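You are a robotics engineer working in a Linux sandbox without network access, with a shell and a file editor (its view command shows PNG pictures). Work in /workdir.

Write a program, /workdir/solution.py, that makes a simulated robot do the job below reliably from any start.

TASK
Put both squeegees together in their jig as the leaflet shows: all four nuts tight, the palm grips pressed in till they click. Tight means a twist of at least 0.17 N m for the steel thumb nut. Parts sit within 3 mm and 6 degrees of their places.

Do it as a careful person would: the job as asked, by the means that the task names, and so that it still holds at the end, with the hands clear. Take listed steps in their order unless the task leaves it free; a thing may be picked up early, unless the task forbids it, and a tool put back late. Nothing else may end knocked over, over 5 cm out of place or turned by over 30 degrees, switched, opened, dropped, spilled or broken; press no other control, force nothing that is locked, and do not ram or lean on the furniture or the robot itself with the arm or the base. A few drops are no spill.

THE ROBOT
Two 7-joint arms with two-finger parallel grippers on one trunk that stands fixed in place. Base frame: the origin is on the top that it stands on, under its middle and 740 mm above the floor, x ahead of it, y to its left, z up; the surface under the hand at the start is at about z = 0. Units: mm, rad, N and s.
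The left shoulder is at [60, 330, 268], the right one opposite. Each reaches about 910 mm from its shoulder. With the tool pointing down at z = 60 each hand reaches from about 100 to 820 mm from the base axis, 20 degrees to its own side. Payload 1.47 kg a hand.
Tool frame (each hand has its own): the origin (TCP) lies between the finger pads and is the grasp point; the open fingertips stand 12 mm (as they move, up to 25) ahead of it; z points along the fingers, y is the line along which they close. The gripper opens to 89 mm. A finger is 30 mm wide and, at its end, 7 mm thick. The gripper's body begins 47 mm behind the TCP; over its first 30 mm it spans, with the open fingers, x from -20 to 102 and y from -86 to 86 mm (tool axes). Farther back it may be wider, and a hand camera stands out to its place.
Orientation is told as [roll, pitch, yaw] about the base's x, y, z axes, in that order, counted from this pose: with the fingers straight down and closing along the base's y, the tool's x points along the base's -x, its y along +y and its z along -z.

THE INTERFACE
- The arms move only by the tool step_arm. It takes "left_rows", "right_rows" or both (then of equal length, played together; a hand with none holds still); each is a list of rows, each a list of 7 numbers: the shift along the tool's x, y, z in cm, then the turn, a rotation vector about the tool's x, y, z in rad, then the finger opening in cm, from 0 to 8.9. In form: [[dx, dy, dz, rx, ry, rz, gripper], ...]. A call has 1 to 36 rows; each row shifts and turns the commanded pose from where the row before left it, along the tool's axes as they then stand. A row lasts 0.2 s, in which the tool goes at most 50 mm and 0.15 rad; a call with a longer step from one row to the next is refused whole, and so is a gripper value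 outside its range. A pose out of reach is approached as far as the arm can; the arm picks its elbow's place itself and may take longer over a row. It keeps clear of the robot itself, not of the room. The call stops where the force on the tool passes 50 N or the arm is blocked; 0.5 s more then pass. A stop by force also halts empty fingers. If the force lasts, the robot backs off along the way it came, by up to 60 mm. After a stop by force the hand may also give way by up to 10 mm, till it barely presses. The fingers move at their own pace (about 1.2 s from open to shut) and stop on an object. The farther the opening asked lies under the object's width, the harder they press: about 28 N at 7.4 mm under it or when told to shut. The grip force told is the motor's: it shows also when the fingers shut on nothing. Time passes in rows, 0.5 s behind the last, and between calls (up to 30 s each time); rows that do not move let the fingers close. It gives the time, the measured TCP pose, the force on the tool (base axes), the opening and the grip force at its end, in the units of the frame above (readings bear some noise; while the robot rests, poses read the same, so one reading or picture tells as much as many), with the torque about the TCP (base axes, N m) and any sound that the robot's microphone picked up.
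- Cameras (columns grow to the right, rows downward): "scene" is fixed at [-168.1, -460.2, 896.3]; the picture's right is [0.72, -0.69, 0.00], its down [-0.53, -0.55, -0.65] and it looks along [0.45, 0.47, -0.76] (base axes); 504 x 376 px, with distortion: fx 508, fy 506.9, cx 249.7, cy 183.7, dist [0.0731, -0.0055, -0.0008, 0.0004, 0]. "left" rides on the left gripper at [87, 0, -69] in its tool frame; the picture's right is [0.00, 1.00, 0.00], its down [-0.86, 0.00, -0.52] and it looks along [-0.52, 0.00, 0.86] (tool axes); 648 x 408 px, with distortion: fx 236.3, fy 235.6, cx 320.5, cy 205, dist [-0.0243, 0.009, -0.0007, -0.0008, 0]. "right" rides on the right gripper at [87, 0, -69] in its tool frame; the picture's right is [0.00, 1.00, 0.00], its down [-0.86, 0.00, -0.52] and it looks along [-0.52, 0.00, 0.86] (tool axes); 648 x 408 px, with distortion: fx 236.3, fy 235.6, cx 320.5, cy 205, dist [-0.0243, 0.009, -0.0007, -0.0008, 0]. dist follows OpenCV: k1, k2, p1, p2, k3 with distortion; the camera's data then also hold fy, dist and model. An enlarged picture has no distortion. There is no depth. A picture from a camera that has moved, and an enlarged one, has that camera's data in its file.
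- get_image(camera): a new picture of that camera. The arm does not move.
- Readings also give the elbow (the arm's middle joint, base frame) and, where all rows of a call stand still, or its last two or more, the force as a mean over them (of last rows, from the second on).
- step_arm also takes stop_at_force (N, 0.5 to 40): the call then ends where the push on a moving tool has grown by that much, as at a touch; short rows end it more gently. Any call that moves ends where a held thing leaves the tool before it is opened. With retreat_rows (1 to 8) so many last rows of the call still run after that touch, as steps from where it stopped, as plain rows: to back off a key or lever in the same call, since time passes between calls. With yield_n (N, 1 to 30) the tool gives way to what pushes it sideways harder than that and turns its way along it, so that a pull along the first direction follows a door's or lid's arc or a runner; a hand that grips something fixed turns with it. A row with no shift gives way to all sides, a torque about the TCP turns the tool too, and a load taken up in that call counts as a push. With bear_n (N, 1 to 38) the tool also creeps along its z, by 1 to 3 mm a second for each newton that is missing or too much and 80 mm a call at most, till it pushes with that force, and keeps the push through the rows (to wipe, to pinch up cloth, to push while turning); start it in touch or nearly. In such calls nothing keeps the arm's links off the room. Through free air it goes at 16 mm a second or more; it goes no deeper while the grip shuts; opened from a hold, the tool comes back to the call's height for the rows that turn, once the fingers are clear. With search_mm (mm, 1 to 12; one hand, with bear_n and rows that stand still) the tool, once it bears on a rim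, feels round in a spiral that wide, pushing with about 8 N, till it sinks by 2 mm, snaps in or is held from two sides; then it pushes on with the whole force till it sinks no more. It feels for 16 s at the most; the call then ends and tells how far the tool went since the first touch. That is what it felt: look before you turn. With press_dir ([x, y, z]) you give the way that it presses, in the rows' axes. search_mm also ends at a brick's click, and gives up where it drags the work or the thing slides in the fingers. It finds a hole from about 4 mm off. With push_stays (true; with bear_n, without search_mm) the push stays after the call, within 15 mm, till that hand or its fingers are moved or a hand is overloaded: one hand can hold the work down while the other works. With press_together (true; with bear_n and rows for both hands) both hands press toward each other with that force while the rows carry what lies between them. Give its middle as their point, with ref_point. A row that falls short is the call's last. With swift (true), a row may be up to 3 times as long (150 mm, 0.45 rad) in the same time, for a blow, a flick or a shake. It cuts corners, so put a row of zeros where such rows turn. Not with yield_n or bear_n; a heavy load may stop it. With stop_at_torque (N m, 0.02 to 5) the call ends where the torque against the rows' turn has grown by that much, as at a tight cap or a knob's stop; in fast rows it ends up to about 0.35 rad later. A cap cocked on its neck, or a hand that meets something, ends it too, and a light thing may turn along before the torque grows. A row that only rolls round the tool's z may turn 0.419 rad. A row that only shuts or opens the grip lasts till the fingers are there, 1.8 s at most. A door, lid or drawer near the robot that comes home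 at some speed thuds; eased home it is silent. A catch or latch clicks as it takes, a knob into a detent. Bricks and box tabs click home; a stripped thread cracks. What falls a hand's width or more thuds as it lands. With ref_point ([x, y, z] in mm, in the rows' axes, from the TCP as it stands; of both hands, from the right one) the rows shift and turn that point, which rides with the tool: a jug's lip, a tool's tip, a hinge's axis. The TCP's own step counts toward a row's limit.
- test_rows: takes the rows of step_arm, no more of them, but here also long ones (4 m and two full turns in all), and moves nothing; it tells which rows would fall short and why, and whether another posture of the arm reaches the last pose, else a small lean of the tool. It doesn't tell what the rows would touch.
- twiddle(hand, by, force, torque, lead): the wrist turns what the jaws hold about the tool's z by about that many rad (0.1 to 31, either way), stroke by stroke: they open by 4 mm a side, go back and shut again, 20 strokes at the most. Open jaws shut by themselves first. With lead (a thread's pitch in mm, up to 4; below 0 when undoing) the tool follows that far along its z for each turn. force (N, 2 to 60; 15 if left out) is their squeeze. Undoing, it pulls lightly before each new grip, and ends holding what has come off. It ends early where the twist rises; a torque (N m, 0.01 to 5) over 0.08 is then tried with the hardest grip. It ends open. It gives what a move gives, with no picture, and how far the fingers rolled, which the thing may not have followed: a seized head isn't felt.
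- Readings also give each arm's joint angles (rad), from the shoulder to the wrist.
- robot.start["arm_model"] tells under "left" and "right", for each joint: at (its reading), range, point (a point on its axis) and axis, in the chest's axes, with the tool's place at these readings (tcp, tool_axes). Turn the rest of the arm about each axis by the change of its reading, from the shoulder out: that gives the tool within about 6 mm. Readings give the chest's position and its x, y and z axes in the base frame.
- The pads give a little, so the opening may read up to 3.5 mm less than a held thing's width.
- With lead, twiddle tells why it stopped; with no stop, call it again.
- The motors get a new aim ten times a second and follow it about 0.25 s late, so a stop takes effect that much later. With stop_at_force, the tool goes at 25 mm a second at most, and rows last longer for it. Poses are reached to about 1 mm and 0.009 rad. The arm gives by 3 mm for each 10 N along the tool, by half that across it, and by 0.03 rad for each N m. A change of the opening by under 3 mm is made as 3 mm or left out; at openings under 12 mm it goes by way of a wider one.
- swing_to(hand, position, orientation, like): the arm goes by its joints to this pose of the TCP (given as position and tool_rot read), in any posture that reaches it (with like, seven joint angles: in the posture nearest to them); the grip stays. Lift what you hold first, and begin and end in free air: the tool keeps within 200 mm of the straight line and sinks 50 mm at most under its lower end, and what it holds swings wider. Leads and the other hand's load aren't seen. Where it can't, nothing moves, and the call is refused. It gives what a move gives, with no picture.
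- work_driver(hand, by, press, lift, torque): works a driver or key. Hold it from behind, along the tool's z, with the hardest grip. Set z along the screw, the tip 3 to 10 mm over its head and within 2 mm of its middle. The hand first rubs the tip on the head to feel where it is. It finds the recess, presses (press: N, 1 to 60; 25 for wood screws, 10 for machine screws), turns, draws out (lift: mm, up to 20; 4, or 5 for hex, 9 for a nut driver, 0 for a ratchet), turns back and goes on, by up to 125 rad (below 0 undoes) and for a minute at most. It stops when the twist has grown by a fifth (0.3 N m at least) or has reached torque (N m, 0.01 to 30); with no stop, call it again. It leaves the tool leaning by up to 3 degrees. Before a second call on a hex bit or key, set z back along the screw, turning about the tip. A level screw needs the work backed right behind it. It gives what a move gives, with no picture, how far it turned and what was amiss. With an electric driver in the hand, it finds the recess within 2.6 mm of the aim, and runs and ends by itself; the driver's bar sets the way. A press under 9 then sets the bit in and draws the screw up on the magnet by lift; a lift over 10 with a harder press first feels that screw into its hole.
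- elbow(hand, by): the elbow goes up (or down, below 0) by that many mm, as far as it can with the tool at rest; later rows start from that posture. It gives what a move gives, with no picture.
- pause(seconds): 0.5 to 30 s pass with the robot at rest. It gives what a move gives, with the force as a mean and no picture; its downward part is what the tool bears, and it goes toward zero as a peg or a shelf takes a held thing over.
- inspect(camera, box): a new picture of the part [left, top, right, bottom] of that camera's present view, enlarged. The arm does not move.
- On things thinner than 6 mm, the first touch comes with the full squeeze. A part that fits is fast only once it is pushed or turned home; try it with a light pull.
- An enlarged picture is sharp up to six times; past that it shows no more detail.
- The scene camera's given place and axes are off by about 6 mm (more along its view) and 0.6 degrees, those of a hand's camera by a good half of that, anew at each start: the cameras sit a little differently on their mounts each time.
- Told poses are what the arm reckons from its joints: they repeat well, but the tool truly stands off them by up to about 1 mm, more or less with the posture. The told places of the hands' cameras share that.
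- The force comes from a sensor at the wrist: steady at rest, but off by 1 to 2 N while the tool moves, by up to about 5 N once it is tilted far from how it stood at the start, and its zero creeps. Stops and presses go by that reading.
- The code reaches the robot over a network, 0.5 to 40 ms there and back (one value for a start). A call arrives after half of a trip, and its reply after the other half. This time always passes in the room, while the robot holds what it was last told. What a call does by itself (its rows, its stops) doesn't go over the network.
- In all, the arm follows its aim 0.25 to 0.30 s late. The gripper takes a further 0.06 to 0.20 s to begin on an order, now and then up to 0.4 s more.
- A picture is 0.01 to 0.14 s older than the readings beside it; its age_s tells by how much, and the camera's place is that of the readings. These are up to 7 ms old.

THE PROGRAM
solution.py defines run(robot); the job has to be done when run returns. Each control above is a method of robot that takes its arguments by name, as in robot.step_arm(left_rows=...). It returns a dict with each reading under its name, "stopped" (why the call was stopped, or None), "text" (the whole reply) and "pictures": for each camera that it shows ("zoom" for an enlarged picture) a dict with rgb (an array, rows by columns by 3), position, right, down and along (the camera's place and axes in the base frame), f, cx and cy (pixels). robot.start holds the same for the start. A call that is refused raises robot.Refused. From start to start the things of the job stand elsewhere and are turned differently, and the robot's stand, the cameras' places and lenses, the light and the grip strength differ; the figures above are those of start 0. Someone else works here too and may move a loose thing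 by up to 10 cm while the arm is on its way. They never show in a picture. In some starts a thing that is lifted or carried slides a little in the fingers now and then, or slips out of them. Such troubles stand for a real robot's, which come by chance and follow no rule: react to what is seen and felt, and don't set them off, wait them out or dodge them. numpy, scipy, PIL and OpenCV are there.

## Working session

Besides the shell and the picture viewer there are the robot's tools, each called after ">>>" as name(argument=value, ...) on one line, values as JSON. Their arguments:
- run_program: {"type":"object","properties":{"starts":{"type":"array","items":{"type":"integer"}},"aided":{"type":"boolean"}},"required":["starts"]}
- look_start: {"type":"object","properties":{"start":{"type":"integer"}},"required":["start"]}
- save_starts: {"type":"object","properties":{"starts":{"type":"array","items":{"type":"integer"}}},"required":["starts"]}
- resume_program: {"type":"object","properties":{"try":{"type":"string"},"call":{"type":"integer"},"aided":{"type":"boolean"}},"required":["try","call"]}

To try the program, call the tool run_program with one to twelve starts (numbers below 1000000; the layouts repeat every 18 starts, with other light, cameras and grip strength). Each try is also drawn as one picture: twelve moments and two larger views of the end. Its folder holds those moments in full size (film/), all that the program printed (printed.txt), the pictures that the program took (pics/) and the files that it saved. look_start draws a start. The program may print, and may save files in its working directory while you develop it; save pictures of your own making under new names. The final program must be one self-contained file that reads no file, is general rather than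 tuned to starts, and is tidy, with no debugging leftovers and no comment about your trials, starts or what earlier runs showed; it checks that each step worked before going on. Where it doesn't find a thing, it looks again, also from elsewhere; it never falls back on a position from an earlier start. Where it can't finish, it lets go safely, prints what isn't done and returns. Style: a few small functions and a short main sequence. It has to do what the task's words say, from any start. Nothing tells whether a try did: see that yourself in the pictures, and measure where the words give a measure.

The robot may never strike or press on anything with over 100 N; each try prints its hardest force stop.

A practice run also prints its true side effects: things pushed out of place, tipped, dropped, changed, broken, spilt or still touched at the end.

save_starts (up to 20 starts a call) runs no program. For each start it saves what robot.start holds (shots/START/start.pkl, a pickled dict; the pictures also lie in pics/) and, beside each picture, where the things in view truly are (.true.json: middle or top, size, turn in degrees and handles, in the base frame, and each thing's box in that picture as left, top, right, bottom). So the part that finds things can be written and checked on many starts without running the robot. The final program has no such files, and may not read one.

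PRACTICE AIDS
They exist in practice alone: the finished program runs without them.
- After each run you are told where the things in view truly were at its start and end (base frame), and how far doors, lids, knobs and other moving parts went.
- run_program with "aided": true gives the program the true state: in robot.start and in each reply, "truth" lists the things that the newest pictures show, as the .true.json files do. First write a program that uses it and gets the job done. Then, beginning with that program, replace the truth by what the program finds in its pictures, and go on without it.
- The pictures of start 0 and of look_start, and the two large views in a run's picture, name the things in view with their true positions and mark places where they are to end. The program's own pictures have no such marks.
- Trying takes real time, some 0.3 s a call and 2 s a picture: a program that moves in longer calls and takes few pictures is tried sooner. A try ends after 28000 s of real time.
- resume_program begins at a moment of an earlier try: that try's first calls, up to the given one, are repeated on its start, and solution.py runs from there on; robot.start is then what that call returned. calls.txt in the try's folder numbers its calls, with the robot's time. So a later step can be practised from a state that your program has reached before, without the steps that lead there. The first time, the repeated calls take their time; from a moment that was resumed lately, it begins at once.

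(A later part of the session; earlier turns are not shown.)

```bash
cd /workdir && cp -r src src_035 && for d in runs/035_*; do echo "== $d"; grep -c . $d/log.txt; grep TROUBLE $d/log.txt | cut -c1-160; done
```

```text
== runs/035_start720
193
== runs/035_start721
192
== runs/035_start722
211
[680 1592s] TROUBLE the right arm does not get down far enough at [ 250.3 -344.5   82.2] y89.9
== runs/035_start723
220
[598 1476s] TROUBLE the palm grip is no longer where it was at [ 255.3 -364.9   86.1] y81.1 lean[0.1 0.2]
[658 1571s] TROUBLE the palm grip is not fast in its place at [ 349.8 -178.6  107.7] y-87.9
== runs/035_start724
193
== runs/035_start725
204
== runs/035_start726
310
[172 239s] TROUBLE the short holder slipped out of the fingers at [ 487.1 -392.3  108.3] y66.5 lean[-0.1  0.3]
[276 392s] TROUBLE the orange rubber slipped out of the fingers at [376.9 301.9 108.5] y92.1
[434 602s] TROUBLE the fingers missed the thumb nut at [ 71.9 222.5  33. ] y96.5 lean[28.3  3.3]
[654 718s] TROUBLE the left arm does not get down far enough at [  6.8 244.5  38.7] y57.9 lean[14.6 -9. ]
[891 774s] TROUBLE no arm can take the thumb nut to its place at [ 220.6 -599.6  330.5] y-180.0
[1129 838s] TROUBLE no arm can take the thumb nut to its place at [ 220.6 -599.8  330.8] y-179.8 lean[-0.2  0.2]
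[1598 1664s] TROUBLE no arm can take the thumb nut to its place at [ 219.3 -599.8  330.1] y-179.9 lean[ 0.2 -0.1]
[1835 1725s] TROUBLE no arm can take the thumb nut to its place at [ 220.8 -600.3  329.1] y-179.8
[2070 1786s] TROUBLE no arm can take the thumb nut to its place at [ 219.9 -599.9  329.8] y179.7
[2307 1847s] TROUBLE no arm can take the thumb nut to its place at [ 220.5 -600.1  329.8] y-179.8
[2667 2044s] TROUBLE no arm can take the thumb nut to its place at [ 220.5 -600.1  330.7] y179.9
[2919 2160s] TROUBLE no arm can take the thumb nut to its place at [ 219.9 -599.5  329.6] y-180.0
[3153 2220s] TROUBLE no arm can take the thumb nut to its place at [ 220.1 -599.8  330. ] y-180.0 lean[-0.2 -0.4]
[3390 2280s] TROUBLE no arm can take the thumb nut to its place at [ 220.  -599.8  329.5] y180.0
[3705 2440s] TROUBLE no arm can take the thumb nut to its place at [ 219.7 -600.5  329.8] y-179.9
[3963 2553s] TROUBLE no arm can take the thumb nut to its place at [ 219.8 -600.   330. ] y180.0 lean[0.3 0.3]
== runs/035_start727
223
== runs/035_start728
280
[408 598s] TROUBLE the thumb nut slipped out of the fingers at [266.2 185.2 109.1] y139.1 lean[15.3 23.9]
[561 1154s] TROUBLE the thumb nut slipped out of the fingers at [ 210.8 -374.   107.7] y-166.5 lean[-6.6 28.2]
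[616 1266s] TROUBLE the thumb nut slipped out of the fingers at [338.4 138.1 108. ] y-122.6 lean[13.  -7.5]
[673 1385s] TROUBLE the thumb nut slipped out of the fingers at [349.2 306.  108.5] y-164.1 lean[  3.6 -12.1]
[783 1718s] TROUBLE the thumb nut is no longer where it was at [139.7 203.4  77.4] y169.9 lean[ 3.6 19.7]
== runs/035_start731
219
[172 247s] TROUBLE the short holder slipped out of the fingers at [ 483.6 -393.3  107.4] y171.4 lean[-0.2 -0.1]
[556 1130s] TROUBLE the thumb nut is not fast in its place at [294.  -77.9 108. ] y119.4 lean[-0.2  0.1]
== runs/035_start733
199
== runs/035_start735
273
[255 370s] TROUBLE the orange rubber slipped out of the fingers at [289.7 -45.5 107.5] y89.7 lean[0.2 0.1]
[356 509s] TROUBLE the long clamp strip is not fast in its place at [ 396.  -112.6  190.3] y-139.7
[379 553s] TROUBLE something is in the way of the fingers at the long clamp strip at [366.2 -69.9  64.8] y-90.0 lean[-0.3  0. ]
[528 923s] TROUBLE the thumb nut is not fast in its place at [ 372.6 -192.3  163. ] y-147.2
[1018 1871s] TROUBLE the palm grip slipped out of the fingers at [ 199.8 -273.6  107.3] y-89.8 lean[-20.1  -0.1]
```

```bash
cd /workdir && cat src/d_cell.py src/f_main.py
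```

```text
# ---------------------------------------------------------------- the two arms and what they know of the table

def gap(balls, tool, things):
    """The least distance between the balls of a hand at this pose and the things."""
    middles = carry(tool, balls[:, :3])
    return min([(thing.kind.shape.distance(carry(inv(thing.frame), middles)) - balls[:, 3]).min()
                for thing in things], default=np.inf)


class Cell:
    def __init__(self, robot):
        self.arms = [Arm(robot, "left"), Arm(robot, "right")]
        self.busy = None       # the arm that is not at rest
        self.guesses = []      # where loose things seem to lie
        self.leaflet = []
        self.assembly = []     # the jig, then the parts that are in their places
        self.filled = []       # the seats of those parts
        self.clearings = []    # where the rubbers lay: free room once they are taken
        self.bad_grasps = []   # poses of the tool that did not work out
        self.slid = []         # where things lay when they were slid, and how that was done
        self.surveys = 0

    def solids(self, more=()):
        return [thing.solid() for thing in [*self.assembly, *more]]

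    def heard_click(self):
        """Whether there has been a click since this was last asked."""
        heard = any(arm.clicked for arm in self.arms)
        for arm in self.arms:
            arm.clicked = False
        return heard

    def use(self, arm):
        """Sends the other arm out of the way."""
        if self.busy and self.busy is not arm:
            self.go(self.busy, self.busy.rest)
        self.busy = arm

    def way(self, arm, goal, then=()):
        """A clear way to goal, from which the poses in 'then' are in reach as well, or None."""
        self.use(arm)
        least = min(0, gap(arm.balls(), arm.aim, self.leaflet) - 1)
        for way in arm.routes(arm.raised(arm.aim), arm.raised(goal)):
            poses = [*way, goal, *then]
            if all(gap(arm.balls(), tool, self.leaflet) > least for tool in path(poses, 30, 0.2)) and arm.reaches(poses):
                return [*way, goal]
        return None

    def visit(self, arm, goal, then=()):
        """Goes to goal if there is a way. Tells whether there was."""
        way = arm.effort(goal) < np.inf and self.way(arm, goal, then)
        if way:
            arm.move(*way)
            arm.ease_elbow()
        return bool(way)

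    def go(self, arm, goal):
        """Goes to goal, if need be by way of easier poses."""
        detours = [at_height(arm.aim, 220), arm.easy_pose(arm.bearing(arm.aim[:3, 3]) / 2),
                   arm.easy_pose(arm.bearing(goal[:3, 3]))]
        if not (self.visit(arm, goal) or any(self.visit(arm, via) and self.visit(arm, goal) for via in detours)):
            raise Trouble(f"the {arm.side} arm finds no clear way")

    def get_ready(self):
        """Looks over the table, and measures how the hands' cameras sit on their mounts."""
        for arm in self.arms:
            arm.move(at_height(arm.aim, 340))
        for arm in self.arms:
            self.go(arm, arm.rest)
        waiting = self.arms
        while waiting:
            if self.surveys > 4:
                raise Trouble("the jig, the leaflet or the rubbers are not to be seen")
            self.survey()
            waiting = [arm for arm in waiting if not (self.leaflet and self.calibrate(arm))]
        self.survey()
        self.clearings = [guess.frame for guess in self.rubbers()]

    def survey(self):
        """Looks over the table, each time from other places, for where things seem to lie around the jig."""
        x, y = ((250, 0), (250, 0), (330, 70), (290, -70))[self.surveys % 4]
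        self.surveys += 1
        views = [arm.view() for arm, side, pitch in itertools.product(self.arms, (570, 130), (0, 0.55))
                 if self.visit(arm, tool_pose([x, arm.sign * (side + y), 330], np.pi, pitch))]
        found = search(views, KINDS, np.array([300, 0]), 900)
        for jig in (self.assembly + [thing for thing in found if thing.kind is JIG])[:1]:
            middle = jig.middle()
            self.guesses = [thing for thing in found
                            if -40 < thing.middle()[0] < 680 and abs(thing.middle()[1] - middle[1]) < 600
                            and all(np.linalg.norm(thing.middle()[:2] - arm.shoulder) > 70 for arm in self.arms)]
            self.leaflet = [Thing(LEAFLET, thing.frame @ LEAFLET_FACE)
                            for thing in search(views, [LEAFLET], middle + [250, 0, 0], 450, 0)
                            if thing.middle()[0] > middle[0] + 120 and abs(thing.middle()[1] - middle[1]) < 150
                            ][:1] or self.leaflet
        for thing in self.assembly:
            self.explain(thing)

    def explain(self, thing):
        """Forgets the guesses that were this thing, or a part of it."""
        self.guesses = [guess for guess in self.guesses if guess.kind.colour != thing.kind.colour
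                        or not (thing.covers(guess) or guess.covers(thing))]

    def likeliest(self, kind):
        return sorted((guess for guess in self.guesses if guess.kind is kind), key=lambda guess: -guess.score)

    def rubbers(self):
        return [guess for kind in RUBBERS.values() for guess in self.likeliest(kind)[:1]]

    def calibrate(self, arm):
        """Looks at a rubber from all round. Tells whether that gave the place of the arm's camera."""
        for guess in sorted(self.rubbers(), key=lambda thing: arm.effort(arm.stance(thing.middle(), 200, 0, 0))):
            stances = [arm.stance(guess.middle(), *how) for how in (
                (200, -2.3, 0), (230, -1.5, 0.45), (200, -0.4, -0.3), (260, 0.4, 0), (220, 1.5, 0.45), (220, 2.3, -0.3))]
            views = [arm.view(guess.corners(25)) for tool in stances if self.visit(arm, tool)]
            for rough in search_near(guess, views, 25)[:1] if len(views) > 3 else []:
                box = Shape().box(*rough.kind.shape.boxes[0])
                error, frame, score = calibrate(box, rough.frame, views, 30)
                if abs(frame[2, 3] - ON_STICKS) < 3.5:
                    rest, _, score = calibrate(box, at_height(frame, ON_STICKS), views, 0.001)
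                    error = error @ rest
                if score > 0.37:
                    arm.mount = arm.mount @ error
                    return True
        return False

    def look(self, thing, doubt):
        """Two views, from either side, of a thing and of doubt (mm) around it."""
        aside = spin(UP * heading(thing.frame)) @ [30, 40, 0]
        distance = max(190, 1.15 * np.hypot(*thing.kind.size[:2]), 2.5 * doubt)
        stances = [(arm, arm.stance(thing.middle(), distance, turn, pitch), -4 * pitch + 0.5 * (arm is not self.busy))
                   for arm in self.arms for turn in (0, -0.8, 0.8, -1.6, 1.6) for pitch in (0, -0.3, -0.55)]
        for arm, tool, _ in sorted(stances, key=lambda stance: stance[0].effort(stance[1]) + stance[2]):
            sides = [arm.raised(shifted(tool, k * (50 * tool[:3, 1] if thing.kind in (NUT, JIG) else aside))) for k in (-1, 1)]
            if self.visit(arm, sides[0], sides[1:]):
                first = arm.view(thing.corners(doubt + 5))
                arm.move(sides[1])
                return [first, arm.view(thing.corners(doubt + 5))]
        return []

    def examine(self, guess, others, fallen):
        views = self.look(guess, 22)
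        thing = recognise(guess, views, 22, others, fallen) if views else None
        ribs = thing and thing.kind is NUT and any(grip.covers(thing) and grip.score > 0.75
                                                   for grip in self.likeliest(PALM_GRIP))
        return None if ribs else thing

    def locate(self, guess, others, fallen):
        """The thing that was guessed at, where it seemed to lie or some way from there, or None."""
        thing = self.examine(guess, others, fallen)
        views = self.look(guess, 130) if thing is None and guess.score > 0.7 else []
        near = [rough for rough in search_near(guess, views, 130)
                if not any(part.covers(rough) for part in self.assembly[1:] if part.kind.colour == rough.kind.colour)][:2]
        if views and fallen and guess.score >= HANDLED:
            best = max(recognise_by_edges(guess, views, 108, others, fallen), key=lambda rough: rough.score)
            near.insert(0, Thing(best.kind, best.frame, HANDLED))
        return thing or next(filter(None, (self.examine(rough, others, fallen) for rough in near)), None)

    def find(self, kind, places=()):
        """A loose thing of this kind, seen from close by. If none shows on the table, the places are tried too."""
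        for attempt in range(5):
            try:
                if attempt:
                    self.survey()
                    self.guesses += [Thing(kind, frame, LEFT_THERE) for frame in places if attempt == 2]
                for guess in [guess for guess in self.likeliest(kind)[:5] if guess.score > 0.6 - 0.1 * attempt]:
                    fallen = kind is not JIG and (guess.score >= HANDLED or attempt > 2)
                    thing = self.locate(guess, self.solids(self.leaflet * kind.small), fallen)
                    guess.score = min(guess.score, 0.71)
                    if thing:
                        self.guesses.remove(guess)
                        self.explain(thing)
                        return thing
            except Trouble as trouble:
                print(f"{trouble}: looking again")
        raise Trouble(f"no {kind.name} is to be seen")

    def correct(self, base, views, screens=()):
        """Takes the exact pose of the jig or a holder from the views. Tells whether they show it."""
        others = [*screens, *(thing.solid() for thing in self.assembly if thing is not base)]
        fits = [fit(base.kind.shape, base.frame, views, reach, lying_play(0.5, 0.001), others)
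                for reach in (1.5, 4) if views]
        frame, score = max(fits, key=lambda found: found[1], default=(None, 0))
        if score > base.kind.clear - 0.05:
            base.frame = frame
        return frame is base.frame

    def follow_jig(self):
        """Looks for the jig again and, if it was moved, moves what is known of its parts along."""
        jig = self.assembly[0]
        found = self.locate(Thing(JIG, jig.frame, LEFT_THERE), self.solids()[1:], False)
        if found and 5 < np.abs(found.corners() - jig.corners())[:, :2].max() < 160:
            jig.frame = flat([*found.frame[:2, 3], jig.frame[2, 3]], heading(found.frame))
            for seat in self.filled:
                seat.part.frame = seat.frame()


# ---------------------------------------------------------------- moving parts

TIGHT = 0.26    # N m, with a margin over what is asked
TRIES = 12      # for each part


class Seat:
    """Where a part belongs, in the frame of the thing that takes it. It first meets that thing at entry
    (mm above its place), and is surely caught by it below caught. finish makes it fast."""

    def __init__(self, kind, base, at, entry, caught, finish=None):
        self.kind, self.base, self.at = kind, base, at
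        self.entry, self.caught, self.finish = entry, caught, finish
        self.part, self.done = None, False
        self.jammed = False     # whether its part is to be taken out again, not pressed once more

    def frame(self):
        return self.base.frame @ pose(self.at)

    def has(self, thing, height, slant):
        """Whether the thing lies in this seat, no higher than height above its place and no more aslant."""
        off = min((pose_change(self.frame(), frame) for frame in equals(self.kind, thing.frame)),
                  key=lambda change: abs(change[5]))
        askew = self.kind is not NUT and abs(off[5]) > 0.07
        return np.linalg.norm(off[:2]) < 2.7 and -3 < off[2] < height and slant_of(thing.frame) < slant and not askew


def approach(cell, thing, move):
    """Brings the open fingers over the thing and takes a last look at where it lies. Returns the grasp."""
    arm, kind = move.arm, thing.kind
    cell.go(arm, arm.above(move.pick.tool, 45))
    arm.grip(move.opening)
    view = arm.view(thing.corners(12))
    frame, score = fit(kind.shape, move.pick.frame, [view], 4, lying_play(0.3, 0.002), cell.solids())
    if score < 0.5:
        raise Trouble(f"the {kind.name} is no longer where it was")
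    thing.frame = pose(frame[:3, 3], move.pick.frame[:3, :3]) if kind is NUT and stands(frame) else frame
    return thing.frame @ move.hold.tool


def pick(cell, arm, thing, hold, grasp):
    """Takes hold of the thing and lifts it."""
    kind = thing.kind
    cell.bad_grasps.append(grasp)
    arm.home_in(arm.above(grasp, 40))
    if arm.lower_to(grasp[2, 3], 3, arm.way_up(grasp)):
        if arm.tool[2, 3] > grasp[2, 3] + min(5.5, kind.size[2] / 3):
            raise Trouble(f"something is in the way of the fingers at the {kind.name}")
        arm.move(shifted(arm.aim, UP * 1.2))
    arm.hold = hold
    arm.grip(0)
    if not arm.holds():
        arm.grip(max(arm.width, hold.width) + 7)
        raise Trouble(f"the fingers missed the {kind.name}")
    cell.bad_grasps.pop()
    arm.load = Thing(kind, inv(arm.tool) @ thing.frame)
    arm.rise()


def set_down(cell, arm, thing, frame):
    """Puts the load down gently at this pose."""
    put = frame @ inv(arm.load.frame)
    cell.go(arm, shifted(put, UP * 25))
    arm.lower_to(put[2, 3] - 20)
    arm.let_go(thing)
    arm.rise()


def sight_seat(cell, arm, seat, turn):
    """Looks past the load at its seat, from beside it, and corrects where both are thought to be."""
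    base, views = seat.base, []
    over = arm.raised(seat.frame() @ turn @ inv(arm.load.frame))
    for side in (-55, 55, -25, 25, 0):
        if len(views) < 2 and cell.visit(arm, arm.raised(over @ pose([-25, side, 0]))):
            views.append(arm.view(np.vstack([base.corners(5), carry(arm.tool, arm.load.corners(8))])))
    if not cell.correct(base, views):
        raise Trouble(f"the {base.kind.name} is not where it was")


def insert(cell, arm, thing, seat, goal):
    """Lowers the load into its seat till that has caught it, and lets go. What does not go into
    a shallow seat is at last left on its rim, where it lies level for a new grasp."""
    turn, load = inv(seat.frame()) @ goal, arm.load
    for twist, enough in ((0, seat.caught), (0.008, seat.caught), (-0.008, seat.caught + 5 * (seat.entry < 6))):
        put = lambda: seat.frame() @ turn @ flat([0, 0, 0], twist) @ inv(load.frame)
        sight_seat(cell, arm, seat, turn)
        cell.go(arm, shifted(put(), UP * (seat.entry + 20)))
        arm.view(carry(arm.tool, load.corners(8)))
        arm.home_in(shifted(put(), UP * (seat.entry + 8)))
        arm.lower_to(put()[2, 3] - 3)
        if arm.tool[2, 3] > put()[2, 3] + seat.caught - 1:
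            arm.press(10, arm.still(5), search_mm=4)
        if arm.tool[2, 3] < put()[2, 3] + enough:
            arm.move(shifted(arm.aim, UP * 0.5))
            return arm.let_go(thing)
        arm.rise()
    raise Trouble(f"the {seat.kind.name} does not go into its place")


def push(cell, arm, seat, point, force):
    """Bears on a point of the part's top with shut fingers. Returns how high the part then is over its place."""
    arm.rise()
    arm.grip(0)
    tool = tool_pose(carry(seat.frame(), [*point, seat.kind.size[2] + tip_reach(0)]), arm.yaw())
    cell.go(arm, shifted(tool, UP * (seat.entry + 12)))
    if arm.lower_to(tool[2, 3] - 3):
        arm.press(force, arm.still(10))
    height = arm.tool[2, 3] - tool[2, 3]
    arm.rise()
    return height


def push_down(cell, arm, seat):
    """Pushes a rubber or a strip down its studs."""
    return any(abs(push(cell, arm, seat, (x, STUD_Y - seat.at[1]), 10)) < 2.5 for x in (0, -18, 18))


def press_till_click(cell, arm, seat):
    """Presses a palm grip in, till it is down and has clicked."""
    return any(abs(push(cell, arm, seat, (x, 0), 38)) < 5 and cell.heard_click() for x in (0, -12, 12))


def tighten(cell, arm, seat):
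    """Screws the nut down, with the hand upright over the stud, till the twist has twice risen to TIGHT."""
    arm.home_in(pads_at(seat.part.frame[:3, 3] + UP * NUT.hold[1], NUT.hold[2], arm.yaw(), 0))
    stops = 0
    for _ in range(9):
        stopped = arm.twist(3 if stops else 31, TIGHT)
        stops = stops + 1 if "rose to the torque" in stopped else 0
        if stops == 2 or "hold nothing" in stopped:
            break
    return stops == 2


def seen_in_place(cell, seat):
    """Whether the pictures show the seat's part in its place. If so, its pose is taken from them."""
    kind, place = seat.kind, seat.frame()
    views = cell.look(Thing(kind, place), 12)
    frame, score = fit(kind.shape, place, views, 4, lying_play(3, 0.03), cell.solids()) if views else (place, 0)
    seen = Thing(kind, levelled(kind, frame), score)
    if score < 0.5 or not seat.has(seen, 2.7, 0.04):
        return False
    seat.part = seen
    return True


def hover(cell, thing):
    """Brings open fingers over a part that lies in its seat already."""
    tools = [tool_pose(thing.middle() + UP * 55, heading(thing.frame) + turn) for turn in (0, np.pi)]
    for arm, tool in sorted(itertools.product(cell.arms, tools), key=lambda way: way[0].effort(way[1])):
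        if cell.visit(arm, tool):
            return arm.grip(thing.kind.hold[2] + FINGER_ROOM)
    raise Trouble(f"no arm reaches the {thing.kind.name}")


def slide_free(cell, thing):
    """Slides a thing that the fingers don't get round into the open."""
    for slide in slides(cell, thing)[:40]:
        _, arm, tool, shift, on_top = slide
        if cell.visit(arm, shifted(tool, UP * 30), [tool, shifted(tool, shift)]):
            cell.slid.append((thing.middle(), slide))
            arm.grip(0)
            if arm.lower_to(tool[2, 3] - 10 * on_top) == on_top:
                arm.sweep(shift + 4 * unit(shift), on_top)
                thing.frame = shifted(thing.frame, (arm.tool - tool)[:3, 3] * [0.7, 0.7, 0])
            thing.score = LEFT_THERE
            return arm.rise()
    raise Trouble(f"no arm can take the {thing.kind.name} to its place")


def fetch(cell, thing, move):
    """Moves the thing into a seat, or to where it can be grasped better. Returns the seat, if any."""
    arm, grasp = move.arm, approach(cell, thing, move)
    pick(cell, arm, thing, move.hold, grasp)
    put = next((put for put in move.puts if cell.way(arm, put.tool)), None)
    if put is None:
        cell.bad_grasps.append(grasp)
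        raise Trouble(f"the {arm.side} arm finds no way with the {thing.kind.name}")
    if put.seat:
        insert(cell, arm, thing, put.seat, put.frame)
    else:
        set_down(cell, arm, thing, put.frame)
    return put.seat


def seat_of(cell, thing, seats):
    """The seat that has caught the thing already, or None."""
    for seat in seats:
        if np.linalg.norm((thing.frame - seat.frame())[:2, 3]) < 10:
            cell.correct(seat.base, cell.look(seat.base, 5), [thing.solid()])
            return seat if seat.has(thing, seat.caught + 0.5, 0.2) else None
    return None


def make_fast(cell, thing, seat):
    """Pushes, screws or presses home the thing that the seat has caught, and checks it."""
    arm, seat.part = cell.busy, thing
    seat.jammed = not (seat.kind.small or seat.jammed)
    fast = seat.finish is None or seat.finish(cell, arm, seat)
    arm.rise()
    seat.done = fast and (seat.kind is PALM_GRIP or seen_in_place(cell, seat))
    if not seat.done:
        raise Trouble(f"the {seat.kind.name} is not fast in its place")
    cell.assembly.append(seat.part)
    cell.filled.append(seat)


def bring(cell, thing, seats):
    """Takes the thing a step further: into a seat, where it is made fast, or to a handier place."""
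    seat = seat_of(cell, thing, seats)
    stays = seat and (not seat.jammed or seat.has(thing, 2.7, 0.04))
    move = None if stays else plan(cell, thing, seats)
    if move:
        seat = fetch(cell, thing, move)
    elif seat:
        hover(cell, thing)
    else:
        slide_free(cell, thing)
    if seat:
        make_fast(cell, thing, seat)


def tried(step, *arguments):
    """Takes the step, and tells whether it worked out."""
    try:
        step(*arguments)
    except Trouble as trouble:
        print(f"Trouble: {trouble}")
        return False
    return True


def recover(cell, thing, seats):
    """After a mishap: puts the thing back if it is still held, or else notes where it left the hand.
    If a seat didn't take it, the jig may have moved."""
    arm, kind = cell.busy, thing.kind
    held = arm.load and arm.holds()
    if held and tried(arm.rise):
        tried(set_down, cell, arm, thing, thing.frame)
    if arm.load:
        if arm.holds():
            tried(arm.lower_to, 0, 3)
        arm.let_go(thing)
        frames = [flat([*thing.frame[:2, 3], z], heading(thing.frame)) for z in range(8, 60, 3)]
        thing.frame = min(frames, key=lambda frame: sunk(Thing(kind, frame), cell.solids()))
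    arm.rise()
    if held or any(seat.part is thing for seat in seats):
        cell.follow_jig()


def fill(cell, *seats):
    """Puts a part into each of these seats, which are all of one kind."""
    kind, tries, places = seats[0].kind, 0, []
    while seats:
        if tries == TRIES:
            raise Trouble(f"the {kind.name} could not be fitted")
        thing = cell.find(kind, places + [seat.frame() for seat in seats])
        if not tried(bring, cell, thing, seats):
            tried(recover, cell, thing, seats)
        if any(seat.done for seat in seats):
            seats, tries, places = [seat for seat in seats if not seat.done], 0, []
            continue
        tries, places = tries + 1, [thing.frame]
        if tries % 4 == 0 and thing.score != LEFT_THERE:
            cell.guesses = []
        else:
            cell.guesses.append(Thing(kind, thing.frame, max(thing.score, HANDLED)))


# ---------------------------------------------------------------- the job

def assemble(cell):
    cell.get_ready()
    jig = cell.find(JIG)
    cell.assembly.append(jig)
    pockets = {size: Seat(HOLDERS[size], jig, (0, POCKET_Y[size], JIG_TOP), 5, 3.5) for size in ("long", "short")}
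    for pocket in pockets.values():
        fill(cell, pocket)
    holders = {size: pocket.part for size, pocket in pockets.items()}
    for size, holder in holders.items():
        fill(cell, Seat(RUBBERS[size], holder, (0, STUD_Y - 9, LIP), 27, 22, push_down))
    for size, holder in holders.items():
        fill(cell, Seat(STRIPS[size], holder, (0, STUD_Y, LIP + 9), 18, 13, push_down))
    fill(cell, *[Seat(NUT, holder, (x, STUD_Y, LIP + 17), 10, 8.7, tighten)
                 for size, holder in holders.items() for x in stud_xs(LENGTHS[size])])
    cell.heard_click()
    fill(cell, *[Seat(PALM_GRIP, holder, (0, SOCKET_Y, BLOCK), 4, 3.3, press_till_click) for holder in holders.values()])


def not_done(cell):
    """The parts that are not in their places yet."""
    wanted = [*HOLDERS.values(), *RUBBERS.values(), *STRIPS.values(), *[NUT] * 4, *[PALM_GRIP] * 2]
    for part in cell.assembly[1:]:
        wanted.remove(part.kind)
    return ", ".join(kind.name for kind in wanted)


def run(robot):
    cell = Cell(robot)
    try:
        assemble(cell)
        print("Both squeegees are put together.")
    except Trouble as trouble:
        print(f"Stopped, since {trouble}. Not fitted: {not_done(cell)}.")
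    tried(cell.use, None)
```

```bash
cd /workdir && for d in runs/035_*; do echo "$d $(stat -c %y $d/log.txt | cut -c1-19) $(tail -1 $d/log.txt | cut -c1-300)"; done; echo; awk '/^\[5[0-9][0-9] |^\[[6-9][0-9][0-9] /' runs/035_start731/log.txt | cut -c1-230
```

```text
runs/035_start720 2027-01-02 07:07:38 [703 1572s] END {'step_arm': 366, 'test_rows': 175, 'inspect': 128, 'elbow': 18, 'twiddle': 16} {'step_arm': 1285, 'test_rows': 101, 'inspect': 140, 'elbow': 28, 'twiddle': 1845} real 3480s cpu 68
runs/035_start721 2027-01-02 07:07:18 [665 1600s] END {'step_arm': 344, 'test_rows': 167, 'inspect': 125, 'elbow': 9, 'twiddle': 20} {'step_arm': 1248, 'test_rows': 91, 'inspect': 139, 'elbow': 16, 'twiddle': 1959} real 3540s cpu 64
runs/035_start722 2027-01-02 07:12:27 [765 1727s] END {'step_arm': 404, 'test_rows': 194, 'inspect': 137, 'elbow': 14, 'twiddle': 16} {'step_arm': 1568, 'test_rows': 125, 'inspect': 148, 'elbow': 28, 'twiddle': 1823} real 3806s cpu 91
runs/035_start723 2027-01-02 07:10:52 [748 1695s] END {'step_arm': 389, 'test_rows': 190, 'inspect': 136, 'elbow': 15, 'twiddle': 18} {'step_arm': 1467, 'test_rows': 129, 'inspect': 157, 'elbow': 29, 'twiddle': 1813} real 3713s cpu 92
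runs/035_start724 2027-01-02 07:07:27 [710 1614s] END {'step_arm': 375, 'test_rows': 178, 'inspect': 128, 'elbow': 13, 'twiddle': 16} {'step_arm': 1435, 'test_rows': 96, 'inspect': 142, 'elbow': 24, 'twiddle': 1778} real 3551s cpu 65
runs/035_start725 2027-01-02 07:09:27 [734 1692s] END {'step_arm': 389, 'test_rows': 182, 'inspect': 131, 'elbow': 12, 'twiddle': 20} {'step_arm': 1411, 'test_rows': 111, 'inspect': 161, 'elbow': 26, 'twiddle': 1869} real 3668s cpu 70
runs/035_start726 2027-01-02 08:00:54 [4254 2962s] END {'step_arm': 858, 'test_rows': 3094, 'inspect': 246, 'elbow': 40, 'twiddle': 16} {'step_arm': 2322, 'test_rows': 1998, 'inspect': 228, 'elbow': 63, 'twiddle': 1758} real 6718s cpu 349
runs/035_start727 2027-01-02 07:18:06 [784 1834s] END {'step_arm': 424, 'test_rows': 194, 'inspect': 137, 'elbow': 11, 'twiddle': 18} {'step_arm': 1739, 'test_rows': 137, 'inspect': 157, 'elbow': 24, 'twiddle': 1923} real 4108s cpu 103
runs/035_start728 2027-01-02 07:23:32 [973 2178s] END {'step_arm': 505, 'test_rows': 244, 'inspect': 178, 'elbow': 30, 'twiddle': 16} {'step_arm': 1828, 'test_rows': 323, 'inspect': 191, 'elbow': 55, 'twiddle': 1708} real 4432s cpu 304
runs/035_start731 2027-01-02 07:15:15 [997 1830s] END {'step_arm': 433, 'test_rows': 326, 'inspect': 205, 'elbow': 20, 'twiddle': 13} {'step_arm': 1555, 'test_rows': 343, 'inspect': 225, 'elbow': 33, 'twiddle': 1512} real 3935s cpu 249
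runs/035_start733 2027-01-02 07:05:19 [695 1539s] END {'step_arm': 355, 'test_rows': 175, 'inspect': 128, 'elbow': 21, 'twiddle': 16} {'step_arm': 1250, 'test_rows': 98, 'inspect': 146, 'elbow': 37, 'twiddle': 1762} real 3379s cpu 67
runs/035_start735 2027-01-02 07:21:33 [1115 2028s] END {'step_arm': 492, 'test_rows': 421, 'inspect': 167, 'elbow': 17, 'twiddle': 18} {'step_arm': 1839, 'test_rows': 356, 'inspect': 186, 'elbow': 30, 'twiddle': 1772} real 4395s cpu 179

[502 1056s]   last look [0.6 0.3 0. ]r[0. 0. 0.] sc 0.84
[509 1069s]   picked: w 22.8 hold off [-0.3 -0.2 -0.1]r[-0.4  0.3 -0.2]
[513 1076s]    lowered True over goal 16.5 part vs seat [-136.  -290.4  -30.1]r[  0.    0.1 -29.8]
[515 1079s] FIND thumb nut
[518 1083s]      ~ elbow {'hand': 'left', 'by': 100} [0.185, -0.41, -0.147, 2.747] [-5.9, 350.0, 557.1]
[521 1085s] examine thumb nut [390. 260.  19.] 2.0 left -> [391.7 260.6   7.1] y-53.5 sc 0.82 
[523 1085s]  plan left open 37 cost 0.0+0.0+0.0 from [391.7 260.6  40.8] y168.2 to [294.5 -77.7  85.4] y120.0 seat calls 2
[527 1091s]   last look [-0.   0.4 -0. ]r[0. 0. 0.] sc 0.82
[534 1103s]   picked: w 23.2 hold off [-0.  -0.2  1.2]r[ 0.2 -0.1  0. ]
[541 1109s]   sight [0.3 0.2 0. ]r[ 0.  -0.  -0.3] sc 0.74 load sc 0.82
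[549 1119s]    lowered True over goal 9.9 part vs seat [0.8 0.7 6.9]r[ 0.1  0.1 -0.3]
[555 1129s]      ~ twiddle {'by': 31} | fingers rolled: 0.0 / strokes: 0 / stopped: the jaws are shut, and hold nothing
[555 1129s]    twisted [-0.2  0.1  0.5] [294.7 -78.4  85. ]
[556 1130s] TROUBLE the thumb nut is not fast in its place at [294.  -77.9 108. ] y119.4 lean[-0.2  0.1]
[561 1135s] examine jig [ 371. -120.   11.] 2.0 left -> [ 370.9 -119.9   -0.1] y-90.4 sc 0.57 
[561 1135s]   follow jig [0. 0. 0.]r[-0. -0.  0.]
[561 1135s] FIND thumb nut
[566 1143s] examine thumb nut [295. -79.  60.] 2.0 left -> None
[576 1185s] examine thumb nut [ 388. -120.   56.] 1.9 left -> None
[581 1192s] examine thumb nut [ 250. -134.   16.] 0.58 left -> None
[586 1199s] examine thumb nut [ 250. -106.   16.] 0.56 left -> None
[591 1207s] examine thumb nut [108. 244.  16.] 0.71 left -> [105.1 241.4   0. ] y-45.1 sc 0.77 
[593 1207s]  plan left open 37 cost 3.5+2.5+0.0 from [106.8 238.1  32.7] y117.0 lean[35.7 18.2] to [393.7 261.   46.4] y180.0 lean[ 0.  40.1] ASIDE calls 2
[597 1213s]   last look [-0.2  0.1  0. ]r[0. 0. 0.] sc 0.9
[604 1227s]   picked: w 22.8 hold off [ 1.1  0.1 -0.3]r[ 0.1  0.  -0.1]
[608 1234s]    lowered True over goal 14.4 part vs seat [ 247.5 -251.1  -33.7]r[-0.3  0.1 60.2]
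[610 1237s] FIND thumb nut
[615 1242s] examine thumb nut [391. 261.  17.] 2.0 left -> [389.7 261.3   7.6] y-1.1 sc 0.84 
[617 1242s]  plan left open 37 cost 0.0+0.0+0.2 from [389.7 261.3  41.3] y168.2 to [ 294.5 -161.8   85.5] y119.7 seat calls 2
[621 1248s]   last look [0. 0. 0.]r[0. 0. 0.] sc 0.81
[625 1257s]   picked: w 23.2 hold off [-0.5 -0.  -0.9]r[ 0.1 -0.1  0.2]
[632 1262s]   sight [-0.2  0.3  0.2]r[ 0.  0. -0.] sc 0.75 load sc 0.85
[640 1273s]    lowered True over goal 8.5 part vs seat [0.3 0.7 5.5]r[ 0.   0.1 -0. ]
[644 1341s]      ~ twiddle {'by': 31} | fingers rolled: 19.024 / strokes: 7
[644 1341s]    twisted [ 0.1 -0.9 -2.8] [ 294.2 -162.5   79. ]
[645 1401s]      ~ twiddle {'by': 31} | fingers rolled: 15.708 / strokes: 6
[645 1401s]    twisted [-0.7  0.5 -1.6] [ 293.5 -162.    77.4]
[646 1428s]      ~ twiddle {'by': 31} | fingers rolled: 2.74 / strokes: 3 / stopped: TORQUE
[646 1428s]    twisted [ 0.9  0.1 -0.7] [ 294.4 -161.9   76.7]
[647 1440s]      ~ twiddle {'by': 3} | fingers rolled: 0.017 / strokes: 2 / stopped: TORQUE
[647 1440s]    twisted [ 0.2 -0.2 -0.2] [ 294.6 -162.1   76.5]
[653 1449s]   check True [ 0.4 -1.2  0.4]r[-0.1  0.  -0.6] sc 0.83 
[653 1449s] FIND thumb nut
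[658 1453s] examine thumb nut [295. -79.  60.] 0.71 left -> None
[668 1464s] examine thumb nut [ 250. -134.   16.] 0.59 left -> None
[673 1469s] examine thumb nut [ 250. -106.   16.] 0.58 left -> None
[678 1475s] examine thumb nut [ 252. -124.   16.] 0.64 left -> None
[684 1487s]      ~ elbow {'hand': 'left', 'by': 100} [-0.836, -0.478, -0.206, 2.337] [-8.1, 271.1, 552.0]
[699 1503s]      ~ elbow {'hand': 'right', 'by': 100} [-0.745, -0.483, -0.279, 2.334] [-17.0, -277.9, 551.1]
[706 1510s] survey ['[ 561.6 -123.1    0. ] y-91.4 lean[ 0.7 26.3]'] jig ; short ho ; long hol ; orange r ; green ru ; short cl 0.36; long cla ; palm gri 0.90 0.50 0.37; thumb nu 0.54 0.51 0.51 0.48 0.46
[710 1520s] examine thumb nut [ 562. -248.   16.] 0.54 left -> None
[712 1522s] examine thumb nut [ 560. -294.   16.] 0.51 right -> None
[716 1524s] examine thumb nut [ 562. -270.   16.] 0.51 left -> None
[728 1537s]      ~ elbow {'hand': 'left', 'by': 100} [-0.035, -1.101, 0.799, 2.461] [-183.1, 284.1, 433.2]
[743 1554s]      ~ elbow {'hand': 'right', 'by': 100} [0.017, -1.056, 0.78, 2.468] [-177.1, -297.1, 445.0]
[744 1554s] survey ['[ 561.6 -125.1    0. ] y-91.4 lean[ 0.7 26.3]'] jig ; short ho ; long hol ; orange r ; green ru ; short cl ; long cla ; palm gri 0.91 0.72; thumb nu 0.58 0.57 0.51 0.48 0.45
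[749 1567s] examine thumb nut [295. -78.  51.] 2.0 right -> None
[759 1609s] examine thumb nut [403.  -9.  69.] 1.9 right -> None
[764 1616s] examine thumb nut [ 250. -133.   16.] 0.59 right -> None
[767 1623s]      ~ elbow {'hand': 'right', 'by': 100} [0.934, -0.557, 0.136, 2.866] [-11.0, -415.0, 544.1]
[770 1625s] examine thumb nut [ 250. -105.   16.] 0.55 right -> None
[775 1632s] examine thumb nut [ 250. -132.   16.] 0.58 right -> None
[780 1638s] examine thumb nut [ 250. -106.   16.] 0.57 right -> None
[785 1645s] examine thumb nut [ 252. -376.   16.] 0.51 right -> None
[790 1652s] examine thumb nut [ 250. -312.   16.] 0.48 right -> None
[812 1678s]      ~ elbow {'hand': 'right', 'by': 100} [-0.826, -0.874, -0.304, 2.559] [-81.9, -198.9, 494.2]
[819 1685s] survey ['[ 561.6 -123.1    0. ] y-91.4 lean[ 0.7 26.3]'] jig ; short ho ; long hol ; orange r ; green ru ; short cl 0.37; long cla ; palm gri 0.96 0.71 0.36; thumb nu 0.61 0.56 0.54 0.52 0.51
[822 1697s]      ~ elbow {'hand': 'right', 'by': 100} [-0.106, -1.328, 1.087, 2.834] [-212.0, -253.9, 362.1]
[825 1698s] examine thumb nut [ 250. -132.   16.] 0.61 right -> None
[828 1705s]      ~ elbow {'hand': 'right', 'by': 100} [0.133, -0.89, 0.955, 2.812] [-152.0, -315.1, 476.1]
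[831 1707s] examine thumb nut [ 250. -106.   16.] 0.56 right -> None
[835 1715s] examine thumb nut [ 560. -266.   16.] 0.54 left -> None
[842 1722s] examine thumb nut [ 250. -376.   16.] 0.52 right -> None
[847 1729s] examine thumb nut [ 250. -312.   16.] 0.51 right -> None
[875 1762s] survey ['[ 561.6 -125.1    0. ] y-91.4 lean[ 0.7 26.3]'] jig ; short ho ; long hol ; orange r ; green ru ; short cl 0.37 0.36; long cla ; palm gri 0.96 0.70 0.41; thumb nu 0.62 0.59 0.54 0.54 0.53
[878 1772s]      ~ elbow {'hand': 'right', 'by': 100} [0.072, -1.051, 0.97, 2.857] [-182.0, -304.3, 439.1]
[881 1774s] examine thumb nut [ 250. -132.   16.] 0.62 right -> None
[981 1806s] examine thumb nut [-2. 58. 16.] 0.59 right -> None
[986 1814s] examine thumb nut [ 250. -106.   16.] 0.54 right -> None
[991 1822s] examine thumb nut [ 250. -378.   16.] 0.54 right -> None
[995 1828s] examine thumb nut [ 560. -266.   16.] 0.53 left -> None
[995 1828s] PRINT Stopped, since no thumb nut is to be seen. Not fitted: thumb nut, palm grip, palm grip.
[997 1830s] END {'step_arm': 433, 'test_rows': 326, 'inspect': 205, 'elbow': 20, 'twiddle': 13} {'step_arm': 1555, 'test_rows': 343, 'inspect': 225, 'elbow': 33, 'twiddle': 1512} real 3935s cpu 249
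```

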